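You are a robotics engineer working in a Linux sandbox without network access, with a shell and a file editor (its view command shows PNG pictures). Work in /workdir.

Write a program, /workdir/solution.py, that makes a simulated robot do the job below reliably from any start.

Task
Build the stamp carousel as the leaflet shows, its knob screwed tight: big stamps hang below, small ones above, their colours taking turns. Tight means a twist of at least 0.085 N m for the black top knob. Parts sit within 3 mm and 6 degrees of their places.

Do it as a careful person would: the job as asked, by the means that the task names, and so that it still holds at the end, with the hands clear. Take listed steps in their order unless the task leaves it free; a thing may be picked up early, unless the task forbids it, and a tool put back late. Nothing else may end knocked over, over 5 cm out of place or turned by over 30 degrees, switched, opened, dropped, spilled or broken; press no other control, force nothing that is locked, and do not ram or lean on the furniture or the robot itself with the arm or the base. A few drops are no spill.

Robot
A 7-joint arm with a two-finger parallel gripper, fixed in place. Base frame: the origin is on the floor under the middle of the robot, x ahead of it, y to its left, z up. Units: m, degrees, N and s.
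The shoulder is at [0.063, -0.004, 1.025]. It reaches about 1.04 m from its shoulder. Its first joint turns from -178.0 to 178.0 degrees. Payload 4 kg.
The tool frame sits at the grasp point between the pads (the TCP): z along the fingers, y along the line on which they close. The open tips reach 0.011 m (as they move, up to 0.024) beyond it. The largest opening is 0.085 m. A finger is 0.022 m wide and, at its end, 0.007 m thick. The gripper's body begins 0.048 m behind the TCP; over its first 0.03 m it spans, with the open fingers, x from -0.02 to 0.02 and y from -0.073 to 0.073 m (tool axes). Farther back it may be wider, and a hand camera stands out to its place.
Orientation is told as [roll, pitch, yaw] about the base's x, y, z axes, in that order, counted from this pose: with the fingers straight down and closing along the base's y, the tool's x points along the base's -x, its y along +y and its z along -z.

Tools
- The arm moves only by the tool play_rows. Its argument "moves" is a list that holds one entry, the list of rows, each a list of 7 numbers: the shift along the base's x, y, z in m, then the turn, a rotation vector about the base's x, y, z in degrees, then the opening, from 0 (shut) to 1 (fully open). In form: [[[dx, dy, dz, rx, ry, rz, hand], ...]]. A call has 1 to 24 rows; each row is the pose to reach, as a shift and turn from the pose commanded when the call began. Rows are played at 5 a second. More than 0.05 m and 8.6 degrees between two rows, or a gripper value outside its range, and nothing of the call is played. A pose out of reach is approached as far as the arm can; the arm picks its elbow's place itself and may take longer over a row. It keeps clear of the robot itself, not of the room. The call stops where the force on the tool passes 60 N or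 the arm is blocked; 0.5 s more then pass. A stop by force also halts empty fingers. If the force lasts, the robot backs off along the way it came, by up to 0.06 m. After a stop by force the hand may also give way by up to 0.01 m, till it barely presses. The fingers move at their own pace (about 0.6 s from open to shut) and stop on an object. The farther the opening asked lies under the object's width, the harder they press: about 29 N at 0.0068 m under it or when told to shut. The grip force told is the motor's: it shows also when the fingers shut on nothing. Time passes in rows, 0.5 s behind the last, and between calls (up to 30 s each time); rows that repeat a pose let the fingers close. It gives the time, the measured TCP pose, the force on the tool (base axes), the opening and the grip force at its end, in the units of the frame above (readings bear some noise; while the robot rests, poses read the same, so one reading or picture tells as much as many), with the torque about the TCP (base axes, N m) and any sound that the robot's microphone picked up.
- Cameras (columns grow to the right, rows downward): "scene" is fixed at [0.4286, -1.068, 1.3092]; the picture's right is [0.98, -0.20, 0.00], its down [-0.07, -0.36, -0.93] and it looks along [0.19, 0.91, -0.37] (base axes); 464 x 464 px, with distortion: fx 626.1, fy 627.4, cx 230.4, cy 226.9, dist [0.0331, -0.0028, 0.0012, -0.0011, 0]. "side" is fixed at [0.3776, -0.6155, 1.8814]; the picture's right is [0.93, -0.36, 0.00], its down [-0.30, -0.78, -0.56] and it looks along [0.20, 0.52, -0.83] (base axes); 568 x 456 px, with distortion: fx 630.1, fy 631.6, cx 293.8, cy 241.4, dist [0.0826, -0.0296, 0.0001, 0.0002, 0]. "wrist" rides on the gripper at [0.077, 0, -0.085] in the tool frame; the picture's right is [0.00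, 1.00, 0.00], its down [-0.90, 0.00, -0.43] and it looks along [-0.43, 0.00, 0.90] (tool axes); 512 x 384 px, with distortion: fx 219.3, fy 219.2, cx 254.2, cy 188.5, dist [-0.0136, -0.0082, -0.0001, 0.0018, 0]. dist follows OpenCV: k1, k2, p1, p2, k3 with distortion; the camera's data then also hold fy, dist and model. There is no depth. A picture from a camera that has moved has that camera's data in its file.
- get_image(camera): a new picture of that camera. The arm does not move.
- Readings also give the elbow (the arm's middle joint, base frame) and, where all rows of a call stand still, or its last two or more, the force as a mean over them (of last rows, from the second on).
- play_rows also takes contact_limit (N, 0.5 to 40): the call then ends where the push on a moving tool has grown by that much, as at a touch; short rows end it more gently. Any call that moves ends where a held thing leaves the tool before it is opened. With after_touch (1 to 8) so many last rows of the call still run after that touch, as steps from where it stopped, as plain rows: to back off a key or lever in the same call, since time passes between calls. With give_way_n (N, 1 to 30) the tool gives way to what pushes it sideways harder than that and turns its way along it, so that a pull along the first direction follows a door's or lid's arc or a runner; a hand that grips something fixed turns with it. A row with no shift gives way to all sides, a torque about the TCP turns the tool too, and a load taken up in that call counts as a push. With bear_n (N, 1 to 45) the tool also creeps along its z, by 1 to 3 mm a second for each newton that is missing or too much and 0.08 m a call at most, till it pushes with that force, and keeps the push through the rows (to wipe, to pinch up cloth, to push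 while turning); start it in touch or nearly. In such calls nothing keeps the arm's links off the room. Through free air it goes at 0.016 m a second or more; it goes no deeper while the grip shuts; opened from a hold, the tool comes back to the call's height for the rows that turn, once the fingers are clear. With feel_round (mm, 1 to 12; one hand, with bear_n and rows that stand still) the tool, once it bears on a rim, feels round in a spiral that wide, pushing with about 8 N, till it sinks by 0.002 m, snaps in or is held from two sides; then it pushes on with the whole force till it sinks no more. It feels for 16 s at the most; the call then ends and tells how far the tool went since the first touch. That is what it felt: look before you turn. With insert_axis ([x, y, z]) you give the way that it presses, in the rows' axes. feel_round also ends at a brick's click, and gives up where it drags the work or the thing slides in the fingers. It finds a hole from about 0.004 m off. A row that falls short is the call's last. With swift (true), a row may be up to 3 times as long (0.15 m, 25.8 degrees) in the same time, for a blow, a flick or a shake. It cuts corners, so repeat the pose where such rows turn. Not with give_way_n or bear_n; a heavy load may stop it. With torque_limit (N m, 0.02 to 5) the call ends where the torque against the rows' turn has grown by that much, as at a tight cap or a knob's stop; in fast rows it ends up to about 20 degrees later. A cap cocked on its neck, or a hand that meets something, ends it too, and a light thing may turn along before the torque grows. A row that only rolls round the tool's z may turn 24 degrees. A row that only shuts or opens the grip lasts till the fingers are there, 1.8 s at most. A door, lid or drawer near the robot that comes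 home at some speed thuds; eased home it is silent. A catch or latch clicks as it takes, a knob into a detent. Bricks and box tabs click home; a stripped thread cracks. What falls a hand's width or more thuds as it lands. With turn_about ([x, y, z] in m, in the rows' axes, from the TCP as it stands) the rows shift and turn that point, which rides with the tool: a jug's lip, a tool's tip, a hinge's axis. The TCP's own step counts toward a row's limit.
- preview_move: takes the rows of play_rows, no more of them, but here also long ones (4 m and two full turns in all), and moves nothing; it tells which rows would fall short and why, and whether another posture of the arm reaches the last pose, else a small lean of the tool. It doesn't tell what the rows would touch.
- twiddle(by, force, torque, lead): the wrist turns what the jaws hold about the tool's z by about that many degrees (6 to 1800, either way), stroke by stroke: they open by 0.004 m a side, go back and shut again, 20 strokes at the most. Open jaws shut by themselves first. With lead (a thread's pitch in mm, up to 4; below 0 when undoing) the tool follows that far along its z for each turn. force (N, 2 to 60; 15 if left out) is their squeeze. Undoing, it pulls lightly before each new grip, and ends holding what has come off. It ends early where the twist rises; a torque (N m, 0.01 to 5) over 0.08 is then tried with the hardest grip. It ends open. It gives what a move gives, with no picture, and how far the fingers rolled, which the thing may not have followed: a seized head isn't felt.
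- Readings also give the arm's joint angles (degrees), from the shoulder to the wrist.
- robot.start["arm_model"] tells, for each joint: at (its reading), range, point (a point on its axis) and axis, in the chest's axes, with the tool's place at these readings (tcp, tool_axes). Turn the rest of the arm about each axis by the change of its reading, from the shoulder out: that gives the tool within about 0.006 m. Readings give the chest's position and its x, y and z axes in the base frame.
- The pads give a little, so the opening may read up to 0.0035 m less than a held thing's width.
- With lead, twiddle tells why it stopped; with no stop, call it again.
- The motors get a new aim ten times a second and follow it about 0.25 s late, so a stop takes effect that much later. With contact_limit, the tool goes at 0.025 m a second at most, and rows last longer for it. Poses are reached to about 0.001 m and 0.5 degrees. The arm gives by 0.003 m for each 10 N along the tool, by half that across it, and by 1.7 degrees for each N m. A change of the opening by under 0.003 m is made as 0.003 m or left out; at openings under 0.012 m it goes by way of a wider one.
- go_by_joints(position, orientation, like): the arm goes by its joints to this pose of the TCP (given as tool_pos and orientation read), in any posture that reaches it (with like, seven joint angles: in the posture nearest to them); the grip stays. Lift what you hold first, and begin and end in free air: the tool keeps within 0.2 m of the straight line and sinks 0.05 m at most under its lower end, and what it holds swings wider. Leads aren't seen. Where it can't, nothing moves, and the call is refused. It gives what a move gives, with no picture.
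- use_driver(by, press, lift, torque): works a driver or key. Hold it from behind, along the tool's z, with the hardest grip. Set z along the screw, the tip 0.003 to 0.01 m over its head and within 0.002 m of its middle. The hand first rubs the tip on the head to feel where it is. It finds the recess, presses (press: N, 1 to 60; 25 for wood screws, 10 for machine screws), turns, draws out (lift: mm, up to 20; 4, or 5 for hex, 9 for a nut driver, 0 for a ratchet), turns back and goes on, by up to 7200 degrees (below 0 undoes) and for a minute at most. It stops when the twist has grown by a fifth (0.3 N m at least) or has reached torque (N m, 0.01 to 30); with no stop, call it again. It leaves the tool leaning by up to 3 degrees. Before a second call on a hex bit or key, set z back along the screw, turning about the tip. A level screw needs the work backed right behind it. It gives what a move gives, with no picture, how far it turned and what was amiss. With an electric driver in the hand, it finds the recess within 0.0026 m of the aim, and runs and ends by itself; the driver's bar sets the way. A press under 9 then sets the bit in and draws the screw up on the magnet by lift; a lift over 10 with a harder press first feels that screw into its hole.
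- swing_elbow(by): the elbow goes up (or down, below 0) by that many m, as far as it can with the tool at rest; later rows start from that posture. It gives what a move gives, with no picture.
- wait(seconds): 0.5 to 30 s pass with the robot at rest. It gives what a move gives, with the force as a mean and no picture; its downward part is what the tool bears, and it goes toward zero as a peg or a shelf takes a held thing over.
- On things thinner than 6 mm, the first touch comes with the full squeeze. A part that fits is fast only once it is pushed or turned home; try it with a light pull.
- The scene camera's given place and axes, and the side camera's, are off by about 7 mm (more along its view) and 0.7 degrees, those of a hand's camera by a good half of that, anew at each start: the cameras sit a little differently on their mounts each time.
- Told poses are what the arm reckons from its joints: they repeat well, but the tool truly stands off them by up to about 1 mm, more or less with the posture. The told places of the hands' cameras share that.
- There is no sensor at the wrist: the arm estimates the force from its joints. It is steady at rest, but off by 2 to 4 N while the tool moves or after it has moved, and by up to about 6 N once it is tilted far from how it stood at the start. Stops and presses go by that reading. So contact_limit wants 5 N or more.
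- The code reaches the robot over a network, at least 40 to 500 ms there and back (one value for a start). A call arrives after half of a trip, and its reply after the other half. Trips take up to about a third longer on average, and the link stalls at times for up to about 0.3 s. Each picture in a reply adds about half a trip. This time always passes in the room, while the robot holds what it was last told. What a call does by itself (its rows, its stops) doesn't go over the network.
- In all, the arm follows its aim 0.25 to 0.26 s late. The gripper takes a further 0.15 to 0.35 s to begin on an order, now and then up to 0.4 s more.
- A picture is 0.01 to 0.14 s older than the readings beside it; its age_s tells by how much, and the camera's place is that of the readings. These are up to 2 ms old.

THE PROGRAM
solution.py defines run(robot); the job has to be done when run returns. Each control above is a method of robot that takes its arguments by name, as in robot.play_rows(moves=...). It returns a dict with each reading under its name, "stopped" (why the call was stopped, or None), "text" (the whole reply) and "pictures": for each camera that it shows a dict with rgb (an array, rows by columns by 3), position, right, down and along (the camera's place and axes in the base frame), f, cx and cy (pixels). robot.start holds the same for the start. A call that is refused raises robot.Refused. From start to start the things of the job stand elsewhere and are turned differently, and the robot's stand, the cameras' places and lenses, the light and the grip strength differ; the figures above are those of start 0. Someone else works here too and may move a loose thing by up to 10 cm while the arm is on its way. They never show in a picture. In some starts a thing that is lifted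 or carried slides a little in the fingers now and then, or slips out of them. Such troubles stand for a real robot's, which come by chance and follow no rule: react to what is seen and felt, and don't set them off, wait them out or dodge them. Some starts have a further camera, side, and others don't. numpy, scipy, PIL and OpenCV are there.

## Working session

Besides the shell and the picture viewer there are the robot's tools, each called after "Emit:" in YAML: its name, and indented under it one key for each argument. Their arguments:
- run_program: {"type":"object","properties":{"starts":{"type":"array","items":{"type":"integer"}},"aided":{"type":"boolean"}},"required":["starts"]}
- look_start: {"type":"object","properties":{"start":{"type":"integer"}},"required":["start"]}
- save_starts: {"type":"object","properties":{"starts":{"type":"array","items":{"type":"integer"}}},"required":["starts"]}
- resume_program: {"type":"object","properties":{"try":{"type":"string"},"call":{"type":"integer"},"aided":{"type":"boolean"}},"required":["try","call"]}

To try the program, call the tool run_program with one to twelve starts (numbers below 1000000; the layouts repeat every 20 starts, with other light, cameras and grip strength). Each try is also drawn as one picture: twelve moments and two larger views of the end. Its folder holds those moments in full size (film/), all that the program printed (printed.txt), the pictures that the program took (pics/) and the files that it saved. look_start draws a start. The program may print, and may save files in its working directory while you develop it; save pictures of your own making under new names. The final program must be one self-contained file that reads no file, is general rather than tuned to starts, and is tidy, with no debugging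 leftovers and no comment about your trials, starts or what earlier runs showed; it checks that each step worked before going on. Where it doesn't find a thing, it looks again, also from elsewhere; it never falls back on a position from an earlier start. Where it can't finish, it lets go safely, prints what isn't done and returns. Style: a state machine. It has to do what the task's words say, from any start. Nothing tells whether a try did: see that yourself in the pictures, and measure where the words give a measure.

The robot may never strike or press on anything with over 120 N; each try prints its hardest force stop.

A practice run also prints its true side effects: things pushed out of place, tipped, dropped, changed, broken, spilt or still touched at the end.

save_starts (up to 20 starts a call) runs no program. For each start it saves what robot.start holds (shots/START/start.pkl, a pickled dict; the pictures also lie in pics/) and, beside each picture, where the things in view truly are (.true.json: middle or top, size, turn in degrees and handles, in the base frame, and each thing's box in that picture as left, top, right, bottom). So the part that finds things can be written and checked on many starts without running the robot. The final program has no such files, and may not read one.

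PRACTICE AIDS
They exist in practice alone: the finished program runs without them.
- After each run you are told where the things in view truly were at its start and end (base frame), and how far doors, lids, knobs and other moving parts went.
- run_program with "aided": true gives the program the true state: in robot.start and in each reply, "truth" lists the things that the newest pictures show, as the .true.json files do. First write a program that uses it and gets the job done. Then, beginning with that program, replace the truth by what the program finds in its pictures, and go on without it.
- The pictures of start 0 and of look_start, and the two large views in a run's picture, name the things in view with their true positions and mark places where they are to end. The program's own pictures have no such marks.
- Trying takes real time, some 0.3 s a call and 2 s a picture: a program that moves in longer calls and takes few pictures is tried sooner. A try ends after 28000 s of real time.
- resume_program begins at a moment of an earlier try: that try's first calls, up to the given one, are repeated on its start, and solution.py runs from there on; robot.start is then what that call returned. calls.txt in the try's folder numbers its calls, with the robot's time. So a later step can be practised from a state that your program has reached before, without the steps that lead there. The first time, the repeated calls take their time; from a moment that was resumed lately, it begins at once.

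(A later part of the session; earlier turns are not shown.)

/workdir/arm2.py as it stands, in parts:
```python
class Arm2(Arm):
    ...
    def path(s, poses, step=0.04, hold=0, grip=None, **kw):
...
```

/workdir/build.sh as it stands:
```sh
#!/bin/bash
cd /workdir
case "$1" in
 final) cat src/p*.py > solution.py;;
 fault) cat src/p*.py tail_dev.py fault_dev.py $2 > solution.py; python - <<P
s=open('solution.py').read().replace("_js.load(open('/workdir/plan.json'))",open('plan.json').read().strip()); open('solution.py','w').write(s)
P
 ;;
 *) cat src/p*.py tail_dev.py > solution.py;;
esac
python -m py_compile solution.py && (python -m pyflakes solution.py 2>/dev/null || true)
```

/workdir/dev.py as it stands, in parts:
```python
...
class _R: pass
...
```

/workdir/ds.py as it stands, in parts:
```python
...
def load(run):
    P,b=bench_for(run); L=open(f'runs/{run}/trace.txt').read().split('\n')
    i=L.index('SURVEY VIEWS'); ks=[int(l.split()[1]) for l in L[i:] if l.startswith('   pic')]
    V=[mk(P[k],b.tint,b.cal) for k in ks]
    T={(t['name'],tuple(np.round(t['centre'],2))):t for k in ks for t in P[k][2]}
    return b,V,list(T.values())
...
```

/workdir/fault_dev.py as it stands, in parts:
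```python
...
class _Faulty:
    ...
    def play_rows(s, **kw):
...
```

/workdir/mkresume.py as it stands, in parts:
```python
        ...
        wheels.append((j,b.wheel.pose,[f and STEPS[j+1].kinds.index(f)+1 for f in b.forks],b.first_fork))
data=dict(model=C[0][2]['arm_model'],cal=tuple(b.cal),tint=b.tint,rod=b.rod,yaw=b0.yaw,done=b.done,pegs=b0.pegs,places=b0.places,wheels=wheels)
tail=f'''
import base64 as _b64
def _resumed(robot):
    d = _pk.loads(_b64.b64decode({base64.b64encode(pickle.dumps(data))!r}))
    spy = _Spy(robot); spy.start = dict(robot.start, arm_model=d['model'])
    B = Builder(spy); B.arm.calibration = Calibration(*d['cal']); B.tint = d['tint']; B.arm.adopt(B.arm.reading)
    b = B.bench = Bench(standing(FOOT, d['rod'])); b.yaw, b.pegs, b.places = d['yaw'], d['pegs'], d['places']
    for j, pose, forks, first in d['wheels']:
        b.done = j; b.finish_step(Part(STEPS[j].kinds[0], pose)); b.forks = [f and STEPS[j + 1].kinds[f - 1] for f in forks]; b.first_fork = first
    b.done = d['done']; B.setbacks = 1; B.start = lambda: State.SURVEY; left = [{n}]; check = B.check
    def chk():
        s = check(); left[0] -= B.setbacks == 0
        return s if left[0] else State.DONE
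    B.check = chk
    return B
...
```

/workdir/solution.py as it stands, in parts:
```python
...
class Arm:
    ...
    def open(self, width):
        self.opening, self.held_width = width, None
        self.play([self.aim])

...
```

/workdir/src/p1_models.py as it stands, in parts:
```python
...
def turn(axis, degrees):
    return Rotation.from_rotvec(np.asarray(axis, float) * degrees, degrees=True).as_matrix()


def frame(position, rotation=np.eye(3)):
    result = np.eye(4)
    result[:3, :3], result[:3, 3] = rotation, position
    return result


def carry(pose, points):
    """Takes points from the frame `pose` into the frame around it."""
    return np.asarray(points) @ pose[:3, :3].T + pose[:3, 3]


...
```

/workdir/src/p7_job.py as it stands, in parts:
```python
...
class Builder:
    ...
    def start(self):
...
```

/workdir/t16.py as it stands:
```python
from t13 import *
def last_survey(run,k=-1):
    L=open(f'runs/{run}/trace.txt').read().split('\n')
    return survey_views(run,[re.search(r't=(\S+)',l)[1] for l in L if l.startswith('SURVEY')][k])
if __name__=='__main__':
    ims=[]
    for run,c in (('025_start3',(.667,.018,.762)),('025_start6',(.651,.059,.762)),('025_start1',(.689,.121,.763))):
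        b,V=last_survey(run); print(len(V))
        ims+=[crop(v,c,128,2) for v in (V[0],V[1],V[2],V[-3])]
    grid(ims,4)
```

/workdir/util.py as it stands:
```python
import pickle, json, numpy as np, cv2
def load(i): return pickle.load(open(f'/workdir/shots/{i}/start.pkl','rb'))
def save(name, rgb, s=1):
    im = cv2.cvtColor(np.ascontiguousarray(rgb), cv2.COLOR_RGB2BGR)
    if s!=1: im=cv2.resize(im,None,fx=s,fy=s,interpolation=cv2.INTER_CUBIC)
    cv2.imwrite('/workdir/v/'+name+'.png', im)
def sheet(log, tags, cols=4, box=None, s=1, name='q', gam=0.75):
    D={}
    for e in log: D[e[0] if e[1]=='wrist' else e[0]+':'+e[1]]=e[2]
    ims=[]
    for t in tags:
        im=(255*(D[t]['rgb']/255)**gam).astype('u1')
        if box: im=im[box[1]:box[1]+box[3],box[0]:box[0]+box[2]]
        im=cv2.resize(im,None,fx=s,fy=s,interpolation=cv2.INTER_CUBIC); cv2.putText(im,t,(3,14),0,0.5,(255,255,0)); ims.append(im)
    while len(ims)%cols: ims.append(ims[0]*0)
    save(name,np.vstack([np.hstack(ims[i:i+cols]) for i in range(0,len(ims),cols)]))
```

```bash
cd /workdir && sed -i 's/pegs=b0.pegs,/pegs=[tuple(p) for p in b0.pegs],/; s/d\[.pegs.\], d\[.places.\]/[Column(*p) for p in d["pegs"]], d["places"]/' mkresume.py && sed -i 's|^    d = _pk.loads(_b64.b64decode({base64.b64encode(pickle.dumps(data))!r}))|    d = _pk.loads(_b64.b64decode(_DATA))|; s|^import base64 as _b64|import base64 as _b64\n_DATA = {base64.b64encode(pickle.dumps(data))!r}|' mkresume.py && python mkresume.py 025_start3 4 2 && cd /tmp && python -c "
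import sys; sys.path.insert(0,'/tmp/none'); exec(open('/workdir/solution.py').read()); print(list(_pk.loads(_b64.b64decode(_DATA))))"
```

```text
resume 025_start3 call 254 t 401.6 [[2, 1, None, None, 2, 1]]
['254 401.6 s play_rows\n']
['model', 'cal', 'tint', 'rod', 'yaw', 'done', 'pegs', 'places', 'wheels']
```

Emit:
resume_program:
  try: "025_start3"
  call: 254
  aided: true

```text
start 3: the program ran to its end; ended at 684 s after 140 calls; force stops 0; side effects: none; picture: runs/028_start3/film.png
truly, at the start (base frame, m): carousel foot middle [0.723, 0.013, 0.841], turned -88.0 degrees; steel sleeve middle [0.571, 0.069, 0.772], turned -88.0 degrees; white washer middle [0.624, 0.072, 0.754], turned -88.0 degrees; big stamp wheel middle [0.733, 0.189, 0.756], turned -88.0 degrees; big red stamp middle [0.621, 0.137, 0.773], turned -88.0 degrees; big blue stamp middle [0.563, 0.135, 0.773], turned -88.0 degrees; big red stamp middle [0.619, 0.199, 0.773], turned -88.0 degrees; big blue stamp middle [0.561, 0.197, 0.773], turned -88.0 degrees; big red stamp middle [0.558, 0.259, 0.773], turned -88.0 degrees; big blue stamp middle [0.616, 0.261, 0.773], turned -88.0 degrees; steel sleeve middle [0.576, -0.054, 0.772], turned -88.0 degrees; white washer middle [0.629, -0.052, 0.754], turned -88.0 degrees; small stamp wheel middle [0.754, -0.151, 0.756], turned -88.0 degrees; small green stamp middle [0.631, -0.118, 0.768], turned -88.0 degrees; small yellow stamp middle [0.573, -0.121, 0.768], turned -88.0 degrees; small green stamp middle [0.634, -0.18, 0.768], turned -88.0 degrees
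truly, at the end (base frame, m): carousel foot middle [0.723, 0.013, 0.841], turned -88.0 degrees; steel sleeve middle [0.724, 0.014, 0.788], turned -119.0 degrees; big stamp wheel middle [0.723, 0.013, 0.831], turned 150.0 degrees; big red stamp middle [0.773, 0.043, 0.81], turned 89.0 degrees; big blue stamp middle [0.658, 0.134, 0.756], turned -38.0 degrees; big red stamp middle [0.523, 0.184, 0.752], turned 39.0 degrees; big blue stamp middle [0.773, -0.014, 0.808], turned 29.0 degrees; big red stamp middle [0.723, -0.044, 0.808], turned -31.0 degrees; big blue stamp middle [0.673, -0.016, 0.81], turned -91.0 degrees; steel sleeve middle [0.581, -0.052, 0.775], turned -80.0 degrees; white washer middle [0.629, -0.052, 0.754], turned -88.0 degrees; small stamp wheel middle [0.754, -0.151, 0.756], turned -88.0 degrees; small green stamp middle [0.631, -0.118, 0.768], turned -88.0 degrees; small yellow stamp middle [0.573, -0.121, 0.768], turned -88.0 degrees; small green stamp middle [0.634, -0.18, 0.768], turned -88.0 degrees; small yellow stamp middle [0.576, -0.183, 0.768], turned -88.0 degrees
Setback in CHOOSE: no big red stamp is to be seen within reach
Setback in SURVEY: a joint has come to its end
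Setback in PUT_DOWN: row 1 steps farther than a row can; nothing moved
Setback in SURVEY: a joint has come to its end
Setback in UNWIND: it found no way there; nothing moved
Setback in SURVEY: a joint has come to its end
Setback in UNWIND: it found no way there; nothing moved
Setback in SURVEY: a joint has come to its end
Setback in UNWIND: it found no way there; nothing moved
Setback in SURVEY: a joint has come to its end
Setback in UNWIND: it found no way there; nothing moved
Setback in SURVEY: a joint has come to its end
Not done: the big stamps, the upper sleeve, the upper washer, the small wheel, the small stamps, the knob
```

```bash
cd /workdir && cat > jl.py <<'E'
import pickle,sys
C=pickle.load(open(f'runs/{sys.argv[1]}/calls.pkl','rb'))
for i,c in list(enumerate(C))[int(sys.argv[2]):int(sys.argv[3])]:
    if isinstance(c[2],dict) and 'joint angles' in c[2]:
        print(i,c[0][:5],c[2]['tool_pos'],c[2]['orientation'],[round(a) for a in c[2]['joint angles']],c[2]['grip_width'],'OOR' if 'out of reach' in c[2].get('text','') else '')
    elif isinstance(c[2],str): print(i,c[0],c[2])
E
grep -v "fit hung\|fit fit_wheel\|   pic" runs/028_start3/trace.txt | cut -c1-220 | head -60; python jl.py 028_start3 16 100
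```

```text
SURVEY t=401.6 step=3 fork=0
   rod [0.7229 0.0138 0.7446] yaw 2.3 ['blue', 'red', None, None, 'blue', 'red'] big blue LYING -135 [678, 155, 759] 0.95; sleeve [587, -50, 745] 0.72; washer [629, -52, 754] 1.00; small wheel [755, -150, 745] 0.92; smal
CHOOSE t=411.9 step=3 fork=0
AFTER t=411.9 step=3 fork=3 no big red stamp is to be seen within reach State.CHOOSE
RECOVER t=411.9 step=3 fork=3
     settle [0.5929, 0.1838, 0.9846, 0.0, 25.0] err [ 0.2  0.2 -0.6] F [0.6, -0.7, -1.3]
SURVEY t=419.4 step=3 fork=3
AFTER t=475.8 step=3 fork=3 a joint has come to its end State.SURVEY
UNWIND t=475.8 step=3 fork=3
   call 34 swing_elbow {'by': 0.3} [0.6284, 0.3356, 0.9844] F [1.4, 0.1, 0.2] w 0.0853  {}
     settle [0.6282, 0.3353, 0.9837, -2.4346, 25.3361] err [ 0.1 -0.4  0.2] F [1.0, -0.2, 0.9]
   call 38 go_by_joints {} [0.5505, 0.0202, 1.0504] F [0.8, -0.3, 1.0] w 0.0853  {}
SURVEY t=488.8 step=3 fork=3
   rod [0.7229 0.0138 0.7446] yaw 2.3 ['blue', 'red', None, None, 'blue', 'red'] big red LYING -43 [646, 38, 764] 0.73; big blue LYING -135 [678, 155, 759] 0.93; sleeve [587, -50, 745] 0.70; washer [628, -52, 754] 1.00; 
CHOOSE t=551.4 step=3 fork=3
GRASP t=551.4 step=3 fork=3
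     fit grasp knob at [0.593  0.0079 0.7446] d [ 0.3 -0.5  0. ] lean [0. 0.]  sup 1.00/51
   call 72 play_rows {'contact_limit': 7} [0.5938, 0.008, 0.7738] F [-0.7, 0.1, -0.5] w 0.0408  {}
     settle [0.593, 0.0079, 0.7736, 30.0, 0.0] err [0.5 0.4 0.2] F [-0.6, 0.2, -0.3]
PUT_DOWN t=588.0 step=3 fork=3
   call 79 play_rows {'contact_limit': 5} [0.5592, 0.1352, 0.7744] F [0.0, -0.8, 1.5] w 0.0257 stopped in row 14: the force on the tool changed by as much  {}
     settle [0.5585, 0.1356, 0.804, 0.0, 0.1822] err [-0.  -0.5  0.2] F [-0.8, -1.0, -0.1]
CHOOSE t=598.1 step=3 fork=3
GRASP t=598.1 step=3 fork=3
     fit grasp big red stamp at [0.6463 0.0384 0.7639] d [-0.3  0.3  0. ] lean [ 41.4 -39.5]  sup 0.88/33
TAKE big red stamp [646, 38, 764] dir -43 SHIFT h 6 w 27 hd -43 tilt 45 side
   call 86 play_rows {'contact_limit': 7} [0.6448, 0.041, 0.7798] F [1.1, -0.3, -0.1] w 0.0421  {}
     settle [0.6437, 0.0409, 0.7794, -43.623, 45.0] err [0.1 0.5 0. ] F [1.1, -0.3, 0.1]
PUT_DOWN t=616.4 step=3 fork=3
   call 93 play_rows {'contact_limit': 5} [0.5585, 0.2487, 0.7793] F [0.5, 0.1, 0.7] w 0.0273 stopped in row 12: the force on the tool changed by as much  {}
     settle [0.5578, 0.2485, 0.8062, -90.0, 45.0] err [-0.1 -0.1  0.3] F [0.0, 1.0, 1.0]
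CHOOSE t=627.3 step=3 fork=3
GRASP t=627.3 step=3 fork=3
     fit grasp big red stamp at [0.563  0.2401 0.7585] d [ 3.  -4.3  0. ] lean [ -2.5 -57.1]  sup 0.89/56
TAKE big red stamp [563, 240, 759] dir -92 TURN_UP h 50 w 20 hd 87 tilt 45 
   call 101 play_rows {'contact_limit': 7} [0.5609, 0.1805, 0.7696] F [-0.5, -1.0, 0.0] w 0.0351  {}
     settle [0.5604, 0.1809, 0.7705, 87.5074, 45.0] err [-0.2  0.1 -0.6] F [-0.2, -0.9, 0.3]
PUT_DOWN t=644.7 step=3 fork=3
   REFUSED 108 play_rows row 1 steps farther than a row can; nothing moved
AFTER t=650.7 step=3 fork=3 row 1 steps farther than a row can; nothing moved State.PUT_DOWN
RECOVER t=650.7 step=3 fork=3
     settle [0.5579, 0.1917, 0.8866, -21.3469, -12.8673] err [ 0.2 -0.3  0.4] F [0.4, 0.2, 0.0]
SURVEY t=651.8 step=3 fork=3
AFTER t=652.8 step=3 fork=3 a joint has come to its end State.SURVEY
UNWIND t=652.8 step=3 fork=3
   call 111 swing_elbow {'by': 0.3} [0.557, 0.1893, 0.9065] F [0.2, 0.0, -1.0] w 0.0208  {}
     settle [0.5567, 0.1892, 0.906, -20.8757, -12.6706] err [-0.6  0.6  0.2] F [1.5, 0.3, -0.4]
   REFUSED 114 go_by_joints it found no way there; nothing moved
AFTER t=655.4 step=3 fork=3 it found no way there; nothing moved State.UNWIND
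RECOVER t=655.4 step=3 fork=3
     settle [0.5556, 0.1878, 0.9173, -20.8223, -12.2694] err [-0.6 -0.1 -0.5] F [0.0, -0.3, -0.4]
SURVEY t=656.5 step=3 fork=3
AFTER t=657.6 step=3 fork=3 a joint has come to its end State.SURVEY
UNWIND t=657.6 step=3 fork=3
   call 117 swing_elbow {'by': 0.3} [0.5541, 0.1867, 0.9348] F [-0.2, -1.6, -0.3] w 0.0208  {}
     settle [0.5538, 0.1866, 0.9343, -20.1655, -12.073] err [-0.3 -0.8 -0.1] F [-0.3, -1.6, -0.2]
   REFUSED 120 go_by_joints it found no way there; nothing moved
AFTER t=660.2 step=3 fork=3 it found no way there; nothing moved State.UNWIND
RECOVER t=660.2 step=3 fork=3
     settle [0.5533, 0.1859, 0.9381, -20.1823, -12.2717] err [-0.7 -0.7  0.1] F [-0.1, -0.9, 0.3]
17 play_ [0.5933, 0.0142, 0.9345] [0.1, 25.0, -179.8] [-8, 23, -14, 107, 15, 27, -15] 0.0853 
19 play_ [0.6233, 0.1836, 0.8849] [-0.2, 40.2, 119.9] [57, 54, 39, 75, 11, 59, -97] 0.0853 
21 play_ [0.5936, 0.0836, 0.885] [-0.1, 0.2, 134.9] [16, 39, 13, 81, -9, 61, -47] 0.0853 
23 play_ [0.6033, 0.0136, 0.875] [0.3, 55.0, -180.0] [30, 41, 37, 137, 17, -50, -30] 0.0853 
25 play_ [0.6034, 0.0135, 0.8853] [0.2, 55.1, 180.0] [30, 39, 38, 137, 18, -48, -30] 0.0853 
26 play_ [0.5936, -0.0567, 0.8851] [-0.1, 0.1, -135.1] [15, 43, 39, 82, 152, -65, -107] 0.0853 
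28 play_ [0.6237, -0.1563, 0.8852] [0.2, 40.0, -119.9] [-27, 48, 16, 78, 125, -73, -56] 0.0853 
30 play_ [0.6231, -0.1569, 0.9849] [0.3, 39.9, -119.9] [-26, 42, 18, 72, 128, -82, -66] 0.0853 
31 play_ [0.6235, 0.3433, 0.9843] [0.1, 25.2, -179.6] [73, 67, 100, 73, 108, -80, -175] 0.0853 
33 play_ [0.6285, 0.3355, 0.9843] [0.2, 25.4, 177.7] [69, 76, 116, 72, 94, -94, -175] 0.0853 OOR
34 swing [0.6284, 0.3356, 0.9844] [0.2, 25.4, 177.7] [70, 76, 115, 72, 95, -92, -175] 0.0853 OOR
35 play_ [0.6283, 0.3353, 0.9845] [-0.3, 25.7, 177.5] [70, 76, 115, 73, 95, -92, -175] 0.0853 
36 play_ [0.6285, 0.3352, 0.9846] [-0.2, 25.6, 177.5] [70, 76, 115, 72, 95, -92, -175] 0.0853 
37 play_ [0.6281, 0.3343, 1.0062] [-0.1, 25.8, 177.8] [68, 76, 120, 70, 92, -97, -175] 0.0853 OOR
38 go_by [0.5505, 0.0202, 1.0504] [0.1, 25.2, 179.9] [1, 9, -2, 102, 3, 44, -5] 0.0853 
39 play_ [0.5836, 0.0135, 1.0257] [0.0, 25.2, 179.9] [0, 14, -2, 99, 2, 41, -4] 0.0853 
41 play_ [0.5932, -0.1466, 0.9853] [0.1, 25.2, 179.9] [-24, 21, -6, 98, -10, 38, 26] 0.0853 
43 play_ [0.5936, 0.1837, 0.9852] [0.1, 25.2, 179.9] [28, 23, 4, 95, 13, 40, -32] 0.0853 
45 play_ [0.593, 0.0137, 0.9353] [0.1, 25.2, 179.9] [2, 22, 0, 107, 2, 26, -4] 0.0853 
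47 play_ [0.6235, 0.1828, 0.8853] [0.0, 40.1, 120.0] [63, 60, 56, 75, -6, 59, -85] 0.0853 
49 play_ [0.5935, 0.0839, 0.8856] [-0.1, -0.2, 135.0] [25, 41, 29, 81, -21, 63, -37] 0.0853 
51 play_ [0.6031, 0.0133, 0.8754] [-0.3, 55.0, 179.9] [18, 37, 21, 137, 9, -48, -17] 0.0853 
53 play_ [0.603, 0.0134, 0.8859] [-0.3, 55.0, 179.9] [18, 35, 21, 137, 9, -46, -17] 0.0853 
54 play_ [0.593, -0.0567, 0.8854] [0.0, 0.1, -135.3] [-33, 50, -53, 80, 41, 70, 21] 0.0853 
56 play_ [0.6231, -0.1568, 0.885] [-0.2, 39.9, -120.3] [-66, 72, -76, 76, 33, 61, 65] 0.0853 
58 play_ [0.6229, -0.1572, 0.9842] [-0.2, 39.9, -120.4] [-65, 64, -80, 70, 27, 70, 64] 0.0853 
59 play_ [0.6234, 0.3429, 0.9842] [0.2, 24.9, 180.0] [26, 39, -24, 70, 38, 59, -58] 0.0853 
61 play_ [0.7229, 0.1831, 0.9849] [-0.2, 35.0, 129.8] [28, 51, -5, 49, 40, 77, -89] 0.0853 
63 play_ [0.5229, 0.0139, 0.9846] [0.0, 15.0, -179.9] [-36, 22, -52, 102, 26, 51, -25] 0.0853 
65 play_ [0.7235, -0.1568, 0.9857] [0.1, 35.0, -160.0] [-52, 50, -60, 75, 32, 44, 19] 0.0853 
67 play_ [0.6233, -0.2867, 0.9849] [0.0, 25.0, 180.0] [-61, 43, -53, 78, 30, 51, 10] 0.0853 
69 play_ [0.5675, -0.0064, 0.8385] [0.1, 0.1, -150.1] [-28, 50, -48, 90, 41, 60, -2] 0.0408 
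71 play_ [0.5935, 0.0083, 0.7959] [0.1, 0.2, -150.1] [-24, 55, -46, 86, 44, 58, -4] 0.0408 
72 play_ [0.5938, 0.008, 0.7738] [0.1, 0.2, -150.1] [-23, 57, -44, 86, 45, 55, -5] 0.0408 
73 play_ [0.5939, 0.0078, 0.7741] [0.1, 0.2, -150.1] [-23, 57, -44, 86, 45, 55, -5] 0.0408 
74 play_ [0.594, 0.0078, 0.7742] [0.1, 0.2, -150.1] [-23, 57, -44, 86, 45, 55, -5] 0.0257 
75 play_ [0.594, 0.0078, 0.7742] [0.0, 0.2, -150.1] [-23, 57, -44, 86, 45, 55, -4] 0.0257 
76 play_ [0.5933, 0.0082, 0.796] [0.1, 0.2, -150.1] [-24, 55, -45, 86, 44, 58, -4] 0.0257 
77 play_ [0.5939, 0.0076, 0.8461] [0.0, 0.2, -150.2] [-25, 51, -48, 83, 41, 64, -1] 0.0257 
78 play_ [0.5583, 0.1355, 0.7883] [0.0, 0.0, -180.0] [-6, 52, -38, 90, 38, 52, -45] 0.0257 
79 play_ [0.5592, 0.1352, 0.7744] [0.0, 0.0, 180.0] [-6, 53, -37, 90, 38, 50, -45] 0.0257 
80 play_ [0.5594, 0.1352, 0.7744] [0.0, 0.0, 180.0] [-6, 53, -37, 90, 38, 50, -45] 0.0367 
81 play_ [0.559, 0.1348, 0.8044] [0.0, 0.0, 180.0] [-7, 50, -38, 89, 36, 54, -43] 0.0367 
82 play_ [0.5585, 0.135, 0.8645] [0.0, 0.1, 180.0] [-8, 45, -40, 86, 32, 61, -40] 0.0367 
83 play_ [0.6229, 0.0609, 0.8646] [-0.1, 44.9, 136.4] [42, 42, 22, 105, 58, 32, -121] 0.0421 
85 play_ [0.6156, 0.0688, 0.7941] [0.0, 45.0, 136.5] [47, 52, 28, 106, 62, 25, -133] 0.0421 
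86 play_ [0.6448, 0.041, 0.7798] [-0.1, 44.9, 136.4] [43, 55, 29, 103, 64, 21, -132] 0.0421 
87 play_ [0.6445, 0.0413, 0.78] [-0.1, 45.0, 136.5] [43, 55, 29, 103, 64, 21, -132] 0.0421 
88 play_ [0.6445, 0.0413, 0.7799] [-0.1, 44.9, 136.5] [43, 55, 29, 103, 64, 21, -132] 0.0275 
89 play_ [0.6445, 0.0413, 0.7799] [-0.1, 44.9, 136.5] [43, 55, 29, 103, 64, 21, -132] 0.0275 
90 play_ [0.5785, 0.0461, 0.7949] [-0.1, 45.0, 136.4] [53, 52, 36, 115, 70, 17, -143] 0.0275 
91 play_ [0.5787, 0.047, 0.8547] [-0.1, 44.9, 136.4] [49, 42, 30, 114, 63, 26, -129] 0.0275 
92 play_ [0.5587, 0.2488, 0.7911] [-0.2, 45.0, 89.7] [48, 73, 17, 44, 18, 94, -133] 0.0275 
93 play_ [0.5585, 0.2487, 0.7793] [-0.3, 45.0, 89.7] [48, 74, 17, 44, 17, 93, -133] 0.0273 
94 play_ [0.5585, 0.2486, 0.7793] [-0.3, 45.0, 89.7] [48, 74, 17, 44, 17, 93, -133] 0.0381 
95 play_ [0.5581, 0.2485, 0.8069] [-0.3, 45.0, 89.7] [48, 72, 17, 44, 18, 95, -132] 0.0381 
96 play_ [0.558, 0.2483, 0.8406] [-0.2, 44.9, 89.7] [49, 69, 17, 44, 18, 97, -130] 0.0381 
97 play_ [0.5586, 0.1678, 0.8409] [-0.2, 45.0, -113.7] [-39, 56, -54, 112, 176, -11, -103] 0.0351 
98 play_ [0.5585, 0.1548, 0.8402] [0.3, 45.0, -90.2] [-36, 60, -51, 94, 176, -41, -84] 0.0351 
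```

```bash
cd /workdir && python jl.py 028_start3 98 125; python - <<'E'
import pickle
C=pickle.load(open('/workdir/runs/028_start3/calls.pkl','rb'))
print(C[107][2]['text'][:900]); print(C[107][1]['moves'][0][-1], len(C[107][1]['moves'][0])); print(C[108][1]['moves'][0][0])
print(C[0][2].get('arm_model'))
E
grep -l preview_move exp*.py arm2.py lib0.py 2>/dev/null
```

```text
98 play_ [0.5585, 0.1548, 0.8402] [0.3, 45.0, -90.2] [-36, 60, -51, 94, 176, -41, -84] 0.0351 
100 play_ [0.5606, 0.1807, 0.7923] [0.3, 45.0, -92.2] [-29, 61, -41, 96, 162, -34, -72] 0.0351 
101 play_ [0.5609, 0.1805, 0.7696] [0.3, 44.9, -92.2] [-25, 62, -35, 96, 152, -34, -62] 0.0351 
102 play_ [0.5609, 0.1805, 0.7699] [0.3, 44.9, -92.2] [-25, 62, -35, 96, 152, -34, -62] 0.0351 
103 play_ [0.5608, 0.1805, 0.7701] [0.3, 44.9, -92.2] [-25, 62, -35, 96, 152, -34, -62] 0.0208 
104 play_ [0.5608, 0.1805, 0.7701] [0.3, 44.9, -92.2] [-25, 62, -35, 96, 152, -34, -62] 0.0208 
105 play_ [0.5605, 0.1808, 0.7923] [0.3, 44.9, -92.1] [-25, 59, -34, 96, 152, -36, -63] 0.0208 
106 play_ [0.5609, 0.1805, 0.8874] [0.3, 44.9, -92.2] [-26, 48, -35, 95, 152, -45, -71] 0.0208 
107 play_ [0.5582, 0.1918, 0.8871] [0.0, -12.8, 158.7] [48, 77, 101, 71, 100, -118, -176] 0.0208 OOR
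108 play_rows row 1 steps farther than a row can; nothing moved
109 play_ [0.5584, 0.1915, 0.8875] [-0.1, -12.8, 158.7] [48, 77, 101, 71, 100, -118, -176] 0.0208 
110 play_ [0.557, 0.1893, 0.9068] [-0.6, -12.5, 159.3] [48, 74, 101, 70, 102, -118, -175] 0.0208 OOR
111 swing [0.557, 0.1893, 0.9065] [-0.6, -12.6, 159.3] [48, 74, 101, 70, 102, -118, -175] 0.0208 OOR
112 play_ [0.5564, 0.1899, 0.9067] [0.1, -12.2, 159.2] [48, 74, 101, 70, 102, -117, -176] 0.0208 
113 play_ [0.5559, 0.1879, 0.9178] [0.1, -12.2, 159.2] [48, 73, 101, 69, 103, -118, -176] 0.0208 OOR
114 go_by_joints it found no way there; nothing moved
115 play_ [0.5553, 0.1878, 0.9173] [-0.2, -12.2, 159.6] [48, 73, 101, 70, 103, -118, -175] 0.0208 
116 play_ [0.5541, 0.1867, 0.9349] [-0.6, -12.0, 160.0] [48, 70, 99, 69, 106, -117, -175] 0.0208 OOR
117 swing [0.5541, 0.1867, 0.9348] [-0.6, -12.0, 160.0] [48, 70, 99, 69, 106, -117, -175] 0.0208 OOR
118 play_ [0.5538, 0.1859, 0.9347] [-0.1, -12.2, 159.9] [48, 70, 99, 69, 106, -118, -175] 0.0208 
119 play_ [0.5536, 0.186, 0.9386] [-0.2, -12.2, 159.9] [48, 70, 100, 68, 106, -118, -176] 0.0208 OOR
120 go_by_joints it found no way there; nothing moved
121 play_ [0.5529, 0.1853, 0.9387] [0.0, -11.7, 159.9] [48, 70, 100, 69, 107, -118, -175] 0.0208 
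122 play_ [0.5517, 0.1847, 0.9468] [-0.1, -11.6, 160.4] [48, 69, 100, 68, 107, -118, -175] 0.0208 OOR
123 swing [0.5517, 0.1847, 0.9467] [0.0, -11.6, 160.4] [48, 69, 100, 68, 107, -118, -175] 0.0208 OOR
124 play_ [0.5517, 0.1847, 0.9468] [-0.1, -11.6, 160.4] [48, 69, 100, 68, 107, -118, -175] 0.0208 
time_s: 650.7
tool_pos: [0.5582, 0.1918, 0.8871]
orientation: [0.0, -12.8, 158.7]
force: [0.2, 0.1, -0.3]
torque: [-0.12, 0.17, -0.07]
grip_width: 0.0208
finger_force: 37.1
joint angles: [47.9, 76.8, 101.2, 70.6, 100.0, -117.6, -175.7]
elbow: [0.345, 0.2959, 1.1149]
out of reach, approached as far as the arm can: row 17 (row 17: joint 6, 7 at its end (1 is at the shoulder); short by 0.002 m and 9.0 degrees)
joints allow a turn about the tool's z of: [0.0, -360.0]
chest position: [-0.0001, -0.0001, 1.0248]
chest axes: [[1.0, 0.0, 0.0], [0.0, 1.0, 0.0], [0.0, 0.0, 1.0]]
[-0.001933132961440931, 0.01444376756654392, 0.00012023595401478016, -29.471132763915, 85.02278922883417, -114.04374947546108, 0.0] 20
[0.00042117253102147423, 0.004403212420199976, 0.0011414629352500816, 11.661766212895195, 14.534462020888423, -34.20824140332755, 0.0]
{'at': [126.51, -41.77, 84.07, 92.2, 41.51, 92.25, 137.41], 'range': [[-175.0, 175.0], [-126.0, 126.0], [-175.0, 175.0], [2.0, 145.0], [-175.0, 175.0], [-117.0, 117.0], [-175.0, 175.0]], 'point': [[0.06, 0.0, -0.1284], [0.0643, 0.0032, 0.0], [0.1528, -0.1056, 0.1569], [0.2328, -0.2149, 0.3181], [0.3833, -0.071, 0.3307], [0.4613, 0.0005, 0.3349], [0.4613, 0.0007, 0.1675]], 'axis': [[0.0, 0.0, 1.0], [-0.8038, -0.5949, 0.0], [-0.3963, 0.5354, -0.7459], [-0.5244, 0.5348, 0.6625], [-0.7379, -0.6737, -0.0402], [-0.6743, 0.7385, 0.0004], [-0.0004, -0.0008, 1.0]], 'slides': [False, False, False, False, False, False, False], 'tcp': [0.4613, 0.0009, 0.0254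], 'tool_axes': [[-1.0, 0.0034, -0.0004], [0.0034, 1.0, 0.0008], [0.0004, 0.0008, -1.0]]}
```

```bash
cd /workdir; cat > flips.py <<'E'
import pickle,glob,sys,numpy as np
for f in sorted(glob.glob('runs/%s*/calls.pkl'%(sys.argv[1] if len(sys.argv)>1 else '02'))):
    C=pickle.load(open(f,'rb')); R=[(i,c[2]) for i,c in enumerate(C) if isinstance(c[2],dict) and 'joint angles' in c[2]][2:]
    if not R: continue
    Q=np.array([r['joint angles'] for i,r in R]); fl=np.abs(Q[:,4])>100
    ev=[(R[k][0],R[k][1]['time_s'],Q[k,4:].round().astype(int).tolist()) for k in range(len(R)) if fl[k] and (k==0 or not fl[k-1])]
    print(f.split('/')[1],'max|j3| %d j5 %d j6 %d..%d j7 %d'%(np.abs(Q[:,2]).max(),np.abs(Q[:,4]).max(),Q[:,5].min(),Q[:,5].max(),np.abs(Q[:,6]).max()),int(fl.sum()),ev[:4])
E
python flips.py 02 | grep -v "^02[12]" | cut -c1-200
```

```text
020_start33 max|j3| 86 j5 75 j6 -45..106 j7 117 0 []
020_start34 max|j3| 85 j5 151 j6 -69..104 j7 157 2 [(13, 26.1, [152, -63, -111])]
020_start35 max|j3| 46 j5 156 j6 -86..104 j7 156 9 [(13, 29.5, [156, -61, -114]), (35, 79.5, [123, -80, -42])]
020_start36 max|j3| 84 j5 140 j6 -89..104 j7 165 7 [(35, 71.4, [-140, -82, 48])]
020_start37 max|j3| 93 j5 62 j6 -55..107 j7 159 0 []
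020_start38 max|j3| 99 j5 160 j6 -109..74 j7 166 179 [(35, 75.1, [-137, -82, 49]), (195, 324.8, [-132, -25, 122])]
020_start39 max|j3| 98 j5 158 j6 -108..74 j7 166 185 [(35, 72.9, [-138, -79, 48]), (195, 312.4, [-133, -24, 124])]
020_start40 max|j3| 88 j5 78 j6 -47..108 j7 163 0 []
020_start41 max|j3| 90 j5 135 j6 -94..104 j7 163 13 [(35, 78.0, [-129, -87, 43]), (188, 323.2, [-130, 38, 128])]
020_start42 max|j3| 88 j5 136 j6 -92..103 j7 163 13 [(35, 72.1, [-129, -85, 43]), (188, 305.7, [-132, 37, 132])]
020_start43 max|j3| 87 j5 77 j6 -47..109 j7 162 0 []
020_start44 max|j3| 60 j5 153 j6 -84..108 j7 149 9 [(13, 24.8, [154, -63, -114]), (36, 70.2, [124, -77, -44])]
023_start33 max|j3| 100 j5 156 j6 -109..91 j7 167 292 [(83, 169.8, [-102, -104, 37]), (90, 179.1, [-109, -105, 50]), (111, 213.2, [-112, -63, 123]), (120, 231.5, [-104, -44, 121])]
023_start45 max|j3| 83 j5 136 j6 -91..105 j7 143 7 [(35, 73.6, [-136, -84, 47])]
023_start46 max|j3| 98 j5 158 j6 -109..73 j7 165 189 [(35, 70.1, [-135, -82, 47]), (195, 304.4, [-133, -24, 124])]
023_start47 max|j3| 115 j5 143 j6 -105..74 j7 175 158 [(195, 336.9, [-134, -24, 126]), (366, 616.2, [-100, -82, 164]), (381, 639.4, [-111, -87, 118]), (389, 649.6, [-102, -87, 166])]
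024_start45 max|j3| 83 j5 136 j6 -91..106 j7 163 7 [(35, 74.4, [-137, -84, 47])]
024_start47 max|j3| 87 j5 77 j6 -48..104 j7 146 0 []
025_start1 max|j3| 106 j5 148 j6 -49..93 j7 165 26 [(35, 73.2, [148, 46, -140]), (48, 108.0, [115, 20, -110]), (62, 135.5, [148, 47, -138]), (75, 170.5, [118, 70, -164])]
025_start2 max|j3| 85 j5 125 j6 -108..105 j7 114 5 [(45, 102.9, [-124, -104, 18])]
025_start3 max|j3| 82 j5 84 j6 -52..88 j7 97 0 []
025_start4 max|j3| 141 j5 162 j6 -112..108 j7 175 136 [(76, 145.7, [-133, -101, 29]), (498, 852.9, [-142, 42, 146]), (546, 938.0, [-114, -63, 143]), (564, 964.9, [-101, -54, 137])]
025_start5 max|j3| 136 j5 157 j6 -93..108 j7 175 26 [(35, 75.7, [-142, -81, 50]), (274, 492.1, [-128, 39, 123]), (446, 765.5, [-100, 29, 118])]
025_start6 max|j3| 132 j5 166 j6 -102..80 j7 175 27 [(49, 102.7, [-131, 66, 167]), (57, 115.2, [-143, 13, 136])]
025_start7 max|j3| 134 j5 142 j6 -89..115 j7 175 5 [(66, 147.1, [-104, -60, 35]), (73, 158.0, [-112, -64, 56]), (79, 168.3, [-142, -48, 146])]
025_start9 max|j3| 136 j5 160 j6 -103..117 j7 175 148 [(65, 121.0, [160, -44, -170]), (101, 199.5, [107, -43, -155]), (279, 474.4, [113, -38, -116]), (290, 494.8, [104, -39, -126])]
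026_start3 max|j3| 120 j5 104 j6 -102..64 j7 175 13 [(24, 442.1, [104, -102, -56]), (46, 491.5, [104, -102, -56]), (68, 537.5, [104, -102, -56]), (90, 583.3, [104, -102, -56])]
028_start3 max|j3| 120 j5 176 j6 -118..97 j7 175 41 [(26, 450.9, [152, -65, -107]), (97, 634.3, [176, -11, -103]), (109, 651.8, [100, -118, -176])]
```

```bash
cd /workdir && cat > kin.py <<'E'
from dev import *
from dev import _R
M=_R.start['arm_model']
def fk(q,all=False):
    L=frame([0,0,1.025]); P=[]
    for p,a,at,x in zip(np.array(M['point']),np.array(M['axis']),M['at'],q):
        P.append(carry(L,p)); L=L@frame(p,turn(a,x-at))@frame(-p)
    T=L@frame(M['tcp'],np.array(M['tool_axes']).T)
    return (T,np.array(P)) if all else T
def dev_sink(q0,q1):
    P=np.array([fk(q)[:3,3] for q in np.linspace(q0,q1,21)]); a,b=P[0],P[-1]; d=b-a
    s=np.clip((P-a)@d/max(d@d,1e-9),0,1)
    return np.linalg.norm(P-a-s[:,None]*d,axis=1).max(), min(a[2],b[2])-P[:,2].min(), P[:,0].max()
if __name__=='__main__':
    for f in sorted(glob.glob('runs/02[5-8]*/calls.pkl')):
        C=pickle.load(open(f,'rb')); seen=set()
        for i,c in enumerate(C):
            if c[0]=='go_by_joints' and i>3:
                q0=next(x[2]['joint angles'] for x in C[i-1::-1] if isinstance(x[2],dict) and 'joint angles' in x[2])
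                ok=isinstance(c[2],dict); q1=c[2]['joint angles'] if ok else [0,9,-3,101,3,44,-5]
                k=tuple(np.round(np.array(q0)/15))
                if k in seen: continue
                seen.add(k); print(f.split('/')[1],i,np.round(q0).astype(int),'z %.2f'%fk(q0)[2,3],np.round(dev_sink(q0,q1),3),ok)
E
python kin.py
```

```text
025_start4 649 [ -35   86 -141  100 -100  -95  173] z 1.08 [0.26 0.02 0.68] True
025_start5 58 [ -32   83 -136   89  -95  -94  176] z 1.08 [0.26 0.01 0.73] True
025_start6 86 [ -39   84 -132   85  -90 -103  175] z 1.02 [0.34 0.   0.79] True
025_start7 90 [ -40   83 -134   92  -97  -89  175] z 1.08 [0.26 0.01 0.74] True
025_start9 76 [  63   84  136   89   95 -103 -176] z 1.03 [0.31 0.   0.82] True
025_start9 296 [  50   81  121   84   95  -92 -176] z 0.98 [0.28 0.   0.83] True
026_start3 32 [  68   74  119   70   94  -96 -176] z 1.02 [0.33 0.   0.87] True
028_start3 38 [  68   76  120   70   92  -97 -175] z 1.01 [0.34 0.   0.87] True
028_start3 114 [  48   73  101   69  103 -118 -176] z 0.92 [0.33 0.   0.87] False
028_start3 126 [  48   68   99   68  109 -118 -175] z 0.96 [0.33 0.   0.86] False
028_start3 132 [  48   65   98   67  111 -117 -175] z 0.97 [0.33 0.   0.86] False
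```

```bash
cd /workdir && sed -n '358,364p' runs/028_start3/calls.txt; cat > solution.py <<'E'
import numpy as np
from scipy.spatial.transform import Rotation as R
def run(robot):
    print(robot.start['joint angles'], robot.start['tool_pos'])
    def go(p, tilt, like=[0,10,0,100,0,50,0]):
        try:
            r = robot.go_by_joints(position=p, orientation=[0, tilt, 180], like=like); print('ok', p, tilt, r['joint angles'], r['time_s']); return True
        except robot.Refused as e: print('no', p, tilt, e)
    print(robot.preview_move(moves=[[[0,0,.2,0,0,0,0]]])['text'][:700])
    for p, t in (([.55,.02,1.05],25),([.55,.19,1.05],25),([.55,.02,1.15],25),([.65,.0,1.15],35),([.7,.1,1.15],55),([.75,.2,1.2],70)):
        if go(p,t): break
    go([.55,.02,1.05],25)
E
```

```text
358 643.5 s play_rows
359 644.7 s play_rows
360 646.5 s play_rows
361 650.7 s play_rows
362 651.8 s play_rows
363 652.8 s play_rows
364 653.6 s swing_elbow
```

Emit:
resume_program:
  try: "028_start3"
  call: 361
  aided: true

```text
start 3: the program ran to its end; ended at 651 s after 8 calls; force stops 0; side effects: stamp big2 is still touched; picture: runs/029_start3/film.png
truly, at the start (base frame, m): carousel foot middle [0.723, 0.013, 0.841], turned -88.0 degrees; steel sleeve middle [0.571, 0.069, 0.772], turned -88.0 degrees; white washer middle [0.624, 0.072, 0.754], turned -88.0 degrees; big stamp wheel middle [0.733, 0.189, 0.756], turned -88.0 degrees; big red stamp middle [0.621, 0.137, 0.773], turned -88.0 degrees; big blue stamp middle [0.563, 0.135, 0.773], turned -88.0 degrees; big red stamp middle [0.619, 0.199, 0.773], turned -88.0 degrees; big blue stamp middle [0.561, 0.197, 0.773], turned -88.0 degrees; big red stamp middle [0.558, 0.259, 0.773], turned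 -88.0 degrees; big blue stamp middle [0.616, 0.261, 0.773], turned -88.0 degrees; steel sleeve middle [0.576, -0.054, 0.772], turned -88.0 degrees; white washer middle [0.629, -0.052, 0.754], turned -88.0 degrees; small stamp wheel middle [0.754, -0.151, 0.756], turned -88.0 degrees; small green stamp middle [0.631, -0.118, 0.768], turned -88.0 degrees; small yellow stamp middle [0.573, -0.121, 0.768], turned -88.0 degrees; small green stamp middle [0.634, -0.18, 0.768], turned -88.0 degrees
truly, at the end (base frame, m): carousel foot middle [0.723, 0.013, 0.841], turned -88.0 degrees; steel sleeve middle [0.724, 0.014, 0.788], turned -119.0 degrees; big stamp wheel middle [0.723, 0.013, 0.831], turned 150.0 degrees; big red stamp middle [0.773, 0.043, 0.81], turned 89.0 degrees; big blue stamp middle [0.658, 0.134, 0.756], turned -38.0 degrees; big red stamp middle [0.562, 0.189, 0.854], turned 150.0 degrees; big blue stamp middle [0.773, -0.014, 0.808], turned 29.0 degrees; big red stamp middle [0.724, -0.044, 0.808], turned -31.0 degrees; big blue stamp middle [0.673, -0.016, 0.81], turned -91.0 degrees; steel sleeve middle [0.581, -0.052, 0.775], turned -80.0 degrees; white washer middle [0.629, -0.052, 0.754], turned -88.0 degrees; small stamp wheel middle [0.754, -0.151, 0.756], turned -88.0 degrees; small green stamp middle [0.631, -0.118, 0.768], turned -88.0 degrees; small yellow stamp middle [0.573, -0.121, 0.768], turned -88.0 degrees; small green stamp middle [0.634, -0.18, 0.768], turned -88.0 degrees; small yellow stamp middle [0.576, -0.183, 0.768], turned -88.0 degrees
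[47.9, 76.8, 101.2, 70.6, 100.0, -117.6, -175.7] [0.5582, 0.1916, 0.8872]
would fall short: row 1 (row 1: joint 6, 7 at its end (1 is at the shoulder); short by 0.181 m and 0.0 degrees; another posture of the arm reaches the last pose)
no [0.55, 0.02, 1.05] 25 it found no way there; nothing moved
no [0.55, 0.19, 1.05] 25 it found no way there; nothing moved
no [0.55, 0.02, 1.15] 25 it found no way there; nothing moved
no [0.65, 0.0, 1.15] 35 it found no way there; nothing moved
no [0.7, 0.1, 1.15] 55 it found no way there; nothing moved
no [0.75, 0.2, 1.2] 70 it found no way there; nothing moved
no [0.55, 0.02, 1.05] 25 it found no way there; nothing moved
```

```bash
cd /workdir && cat > solution.py <<'E'
import numpy as np
from scipy.spatial.transform import Rotation as R
def rot(h,t): return R.from_euler('z',h,degrees=True)*R.from_euler('y',-t,degrees=True)
def run(robot):
    def go(p, tilt, like=[0,10,0,100,0,50,0]):
        try:
            r = robot.go_by_joints(position=p, orientation=[0, tilt, 180], like=like); print('ok', p, tilt, r['joint angles'], r['time_s']); return True
        except robot.Refused as e: print('no', p, tilt, e)
    h,t=-21.3,-12.8
    for k in range(12):
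        d=(rot(h+7,t+3.7)*rot(h,t).inv()).as_rotvec(degrees=True); h+=7; t+=3.7
        r=robot.play_rows(moves=[[[0,0,0,*d.tolist(),0]]]); print(r['joint angles'],r['tool_pos'],'reach' in r['text'])
        if go([.55,.02,1.05],25): break
E
```

```text
(no output)
```

Emit:
resume_program:
  try: "028_start3"
  call: 361
  aided: true

```text
start 3: the program ran to its end; ended at 661 s after 24 calls; force stops 0; side effects: stamp big2 is still touched; picture: runs/030_start3/film.png
truly, at the start (base frame, m): carousel foot middle [0.723, 0.013, 0.841], turned -88.0 degrees; steel sleeve middle [0.571, 0.069, 0.772], turned -88.0 degrees; white washer middle [0.624, 0.072, 0.754], turned -88.0 degrees; big stamp wheel middle [0.733, 0.189, 0.756], turned -88.0 degrees; big red stamp middle [0.621, 0.137, 0.773], turned -88.0 degrees; big blue stamp middle [0.563, 0.135, 0.773], turned -88.0 degrees; big red stamp middle [0.619, 0.199, 0.773], turned -88.0 degrees; big blue stamp middle [0.561, 0.197, 0.773], turned -88.0 degrees; big red stamp middle [0.558, 0.259, 0.773], turned -88.0 degrees; big blue stamp middle [0.616, 0.261, 0.773], turned -88.0 degrees; steel sleeve middle [0.576, -0.054, 0.772], turned -88.0 degrees; white washer middle [0.629, -0.052, 0.754], turned -88.0 degrees; small stamp wheel middle [0.754, -0.151, 0.756], turned -88.0 degrees; small green stamp middle [0.631, -0.118, 0.768], turned -88.0 degrees; small yellow stamp middle [0.573, -0.121, 0.768], turned -88.0 degrees; small green stamp middle [0.634, -0.18, 0.768], turned -88.0 degrees
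truly, at the end (base frame, m): carousel foot middle [0.723, 0.013, 0.841], turned -88.0 degrees; steel sleeve middle [0.724, 0.014, 0.788], turned -119.0 degrees; big stamp wheel middle [0.723, 0.013, 0.831], turned 150.0 degrees; big red stamp middle [0.773, 0.043, 0.81], turned 89.0 degrees; big blue stamp middle [0.658, 0.134, 0.756], turned -38.0 degrees; big red stamp middle [0.569, 0.214, 0.867], turned -156.0 degrees; big blue stamp middle [0.773, -0.014, 0.808], turned 29.0 degrees; big red stamp middle [0.724, -0.044, 0.808], turned -31.0 degrees; big blue stamp middle [0.673, -0.016, 0.81], turned -91.0 degrees; steel sleeve middle [0.581, -0.052, 0.775], turned -80.0 degrees; white washer middle [0.629, -0.052, 0.754], turned -88.0 degrees; small stamp wheel middle [0.754, -0.151, 0.756], turned -88.0 degrees; small green stamp middle [0.631, -0.118, 0.768], turned -88.0 degrees; small yellow stamp middle [0.573, -0.121, 0.768], turned -88.0 degrees; small green stamp middle [0.634, -0.18, 0.768], turned -88.0 degrees; small yellow stamp middle [0.576, -0.183, 0.768], turned -88.0 degrees
[51.0, 75.0, 99.7, 73.7, 103.7, -112.0, -168.2] [0.5587, 0.1912, 0.8881] False
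no [0.55, 0.02, 1.05] 25 it found no way there; nothing moved
[54.3, 72.9, 97.7, 77.3, 107.0, -105.8, -160.8] [0.5584, 0.1911, 0.8879] False
no [0.55, 0.02, 1.05] 25 it found no way there; nothing moved
[57.1, 70.3, 95.2, 81.6, 109.3, -99.2, -153.4] [0.558, 0.1905, 0.8874] False
no [0.55, 0.02, 1.05] 25 it found no way there; nothing moved
[59.6, 69.6, 95.7, 85.7, 108.8, -95.2, -144.9] [0.5587, 0.1908, 0.8876] False
no [0.55, 0.02, 1.05] 25 it found no way there; nothing moved
[61.9, 68.8, 96.0, 90.2, 107.4, -91.2, -135.9] [0.5591, 0.1912, 0.8874] False
no [0.55, 0.02, 1.05] 25 it found no way there; nothing moved
[63.2, 68.0, 96.2, 94.5, 104.9, -88.6, -125.9] [0.5585, 0.1918, 0.8875] False
no [0.55, 0.02, 1.05] 25 it found no way there; nothing moved
[64.0, 66.4, 95.4, 99.1, 102.2, -85.5, -115.4] [0.5581, 0.1914, 0.8873] False
no [0.55, 0.02, 1.05] 25 it found no way there; nothing moved
[63.7, 64.9, 94.6, 102.9, 98.8, -84.2, -104.1] [0.5583, 0.1907, 0.8882] False
no [0.55, 0.02, 1.05] 25 it found no way there; nothing moved
[62.3, 63.2, 92.7, 105.7, 95.9, -83.8, -93.3] [0.5586, 0.1907, 0.8879] False
no [0.55, 0.02, 1.05] 25 it found no way there; nothing moved
[60.0, 61.6, 90.6, 108.0, 92.8, -84.7, -81.9] [0.5584, 0.1913, 0.8882] False
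no [0.55, 0.02, 1.05] 25 it found no way there; nothing moved
[56.4, 60.2, 87.4, 108.7, 90.9, -86.9, -72.0] [0.5585, 0.1913, 0.8875] False
no [0.55, 0.02, 1.05] 25 it found no way there; nothing moved
[52.3, 59.8, 84.7, 108.9, 88.9, -90.7, -61.8] [0.558, 0.1914, 0.888] False
no [0.55, 0.02, 1.05] 25 it found no way there; nothing moved
```

```bash
cd /workdir && python - <<'E'
import pickle,glob
for f in sorted(glob.glob('runs/0[12]*/calls.pkl')):
    C=pickle.load(open(f,'rb')); out=[]
    for i,c in enumerate(C):
        if c[0]=='go_by_joints' and i>3:
            p=next(x[2] for x in C[i-1::-1] if isinstance(x[2],dict) and 'joint angles' in x[2])
            if p['finger_force']>10 or not isinstance(c[2],dict): out.append((i,p['tool_pos'][2],p['finger_force'],isinstance(c[2],dict)))
    if out: print(f.split('/')[1],out[:6])
E
cat > solution.py <<'E'
import numpy as np
from scipy.spatial.transform import Rotation as R
def rot(h,t): return R.from_euler('z',h,degrees=True)*R.from_euler('y',-t,degrees=True)
def run(robot):
    def go(p, tilt, like=[0,10,0,100,0,50,0]):
        try:
            r = robot.go_by_joints(position=p, orientation=[0, tilt, 180], like=like); print('ok', p, tilt, r['joint angles'], r['time_s']); return True
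        except robot.Refused as e: print('no')
    h,t=-21.3,-12.8
    for k in range(5):
        d=(rot(h+7,t+3.7)*rot(h,t).inv()).as_rotvec(degrees=True); h+=7; t+=3.7
        r=robot.play_rows(moves=[[[0,0,0,*d.tolist(),0]]])
    for k in range(7):
        r=robot.play_rows(moves=[[[0,0,.04,0,0,0,0]]]); print(r['joint angles'],r['tool_pos'][2],'reach' in r['text'])
        if go([.55,.02,1.05],25): break
E
```

```text
028_start3 [(114, 0.9178, 36.8, False), (120, 0.9386, 37.1, False), (126, 0.958, 37.2, False), (132, 0.9738, 37.7, False)]
```

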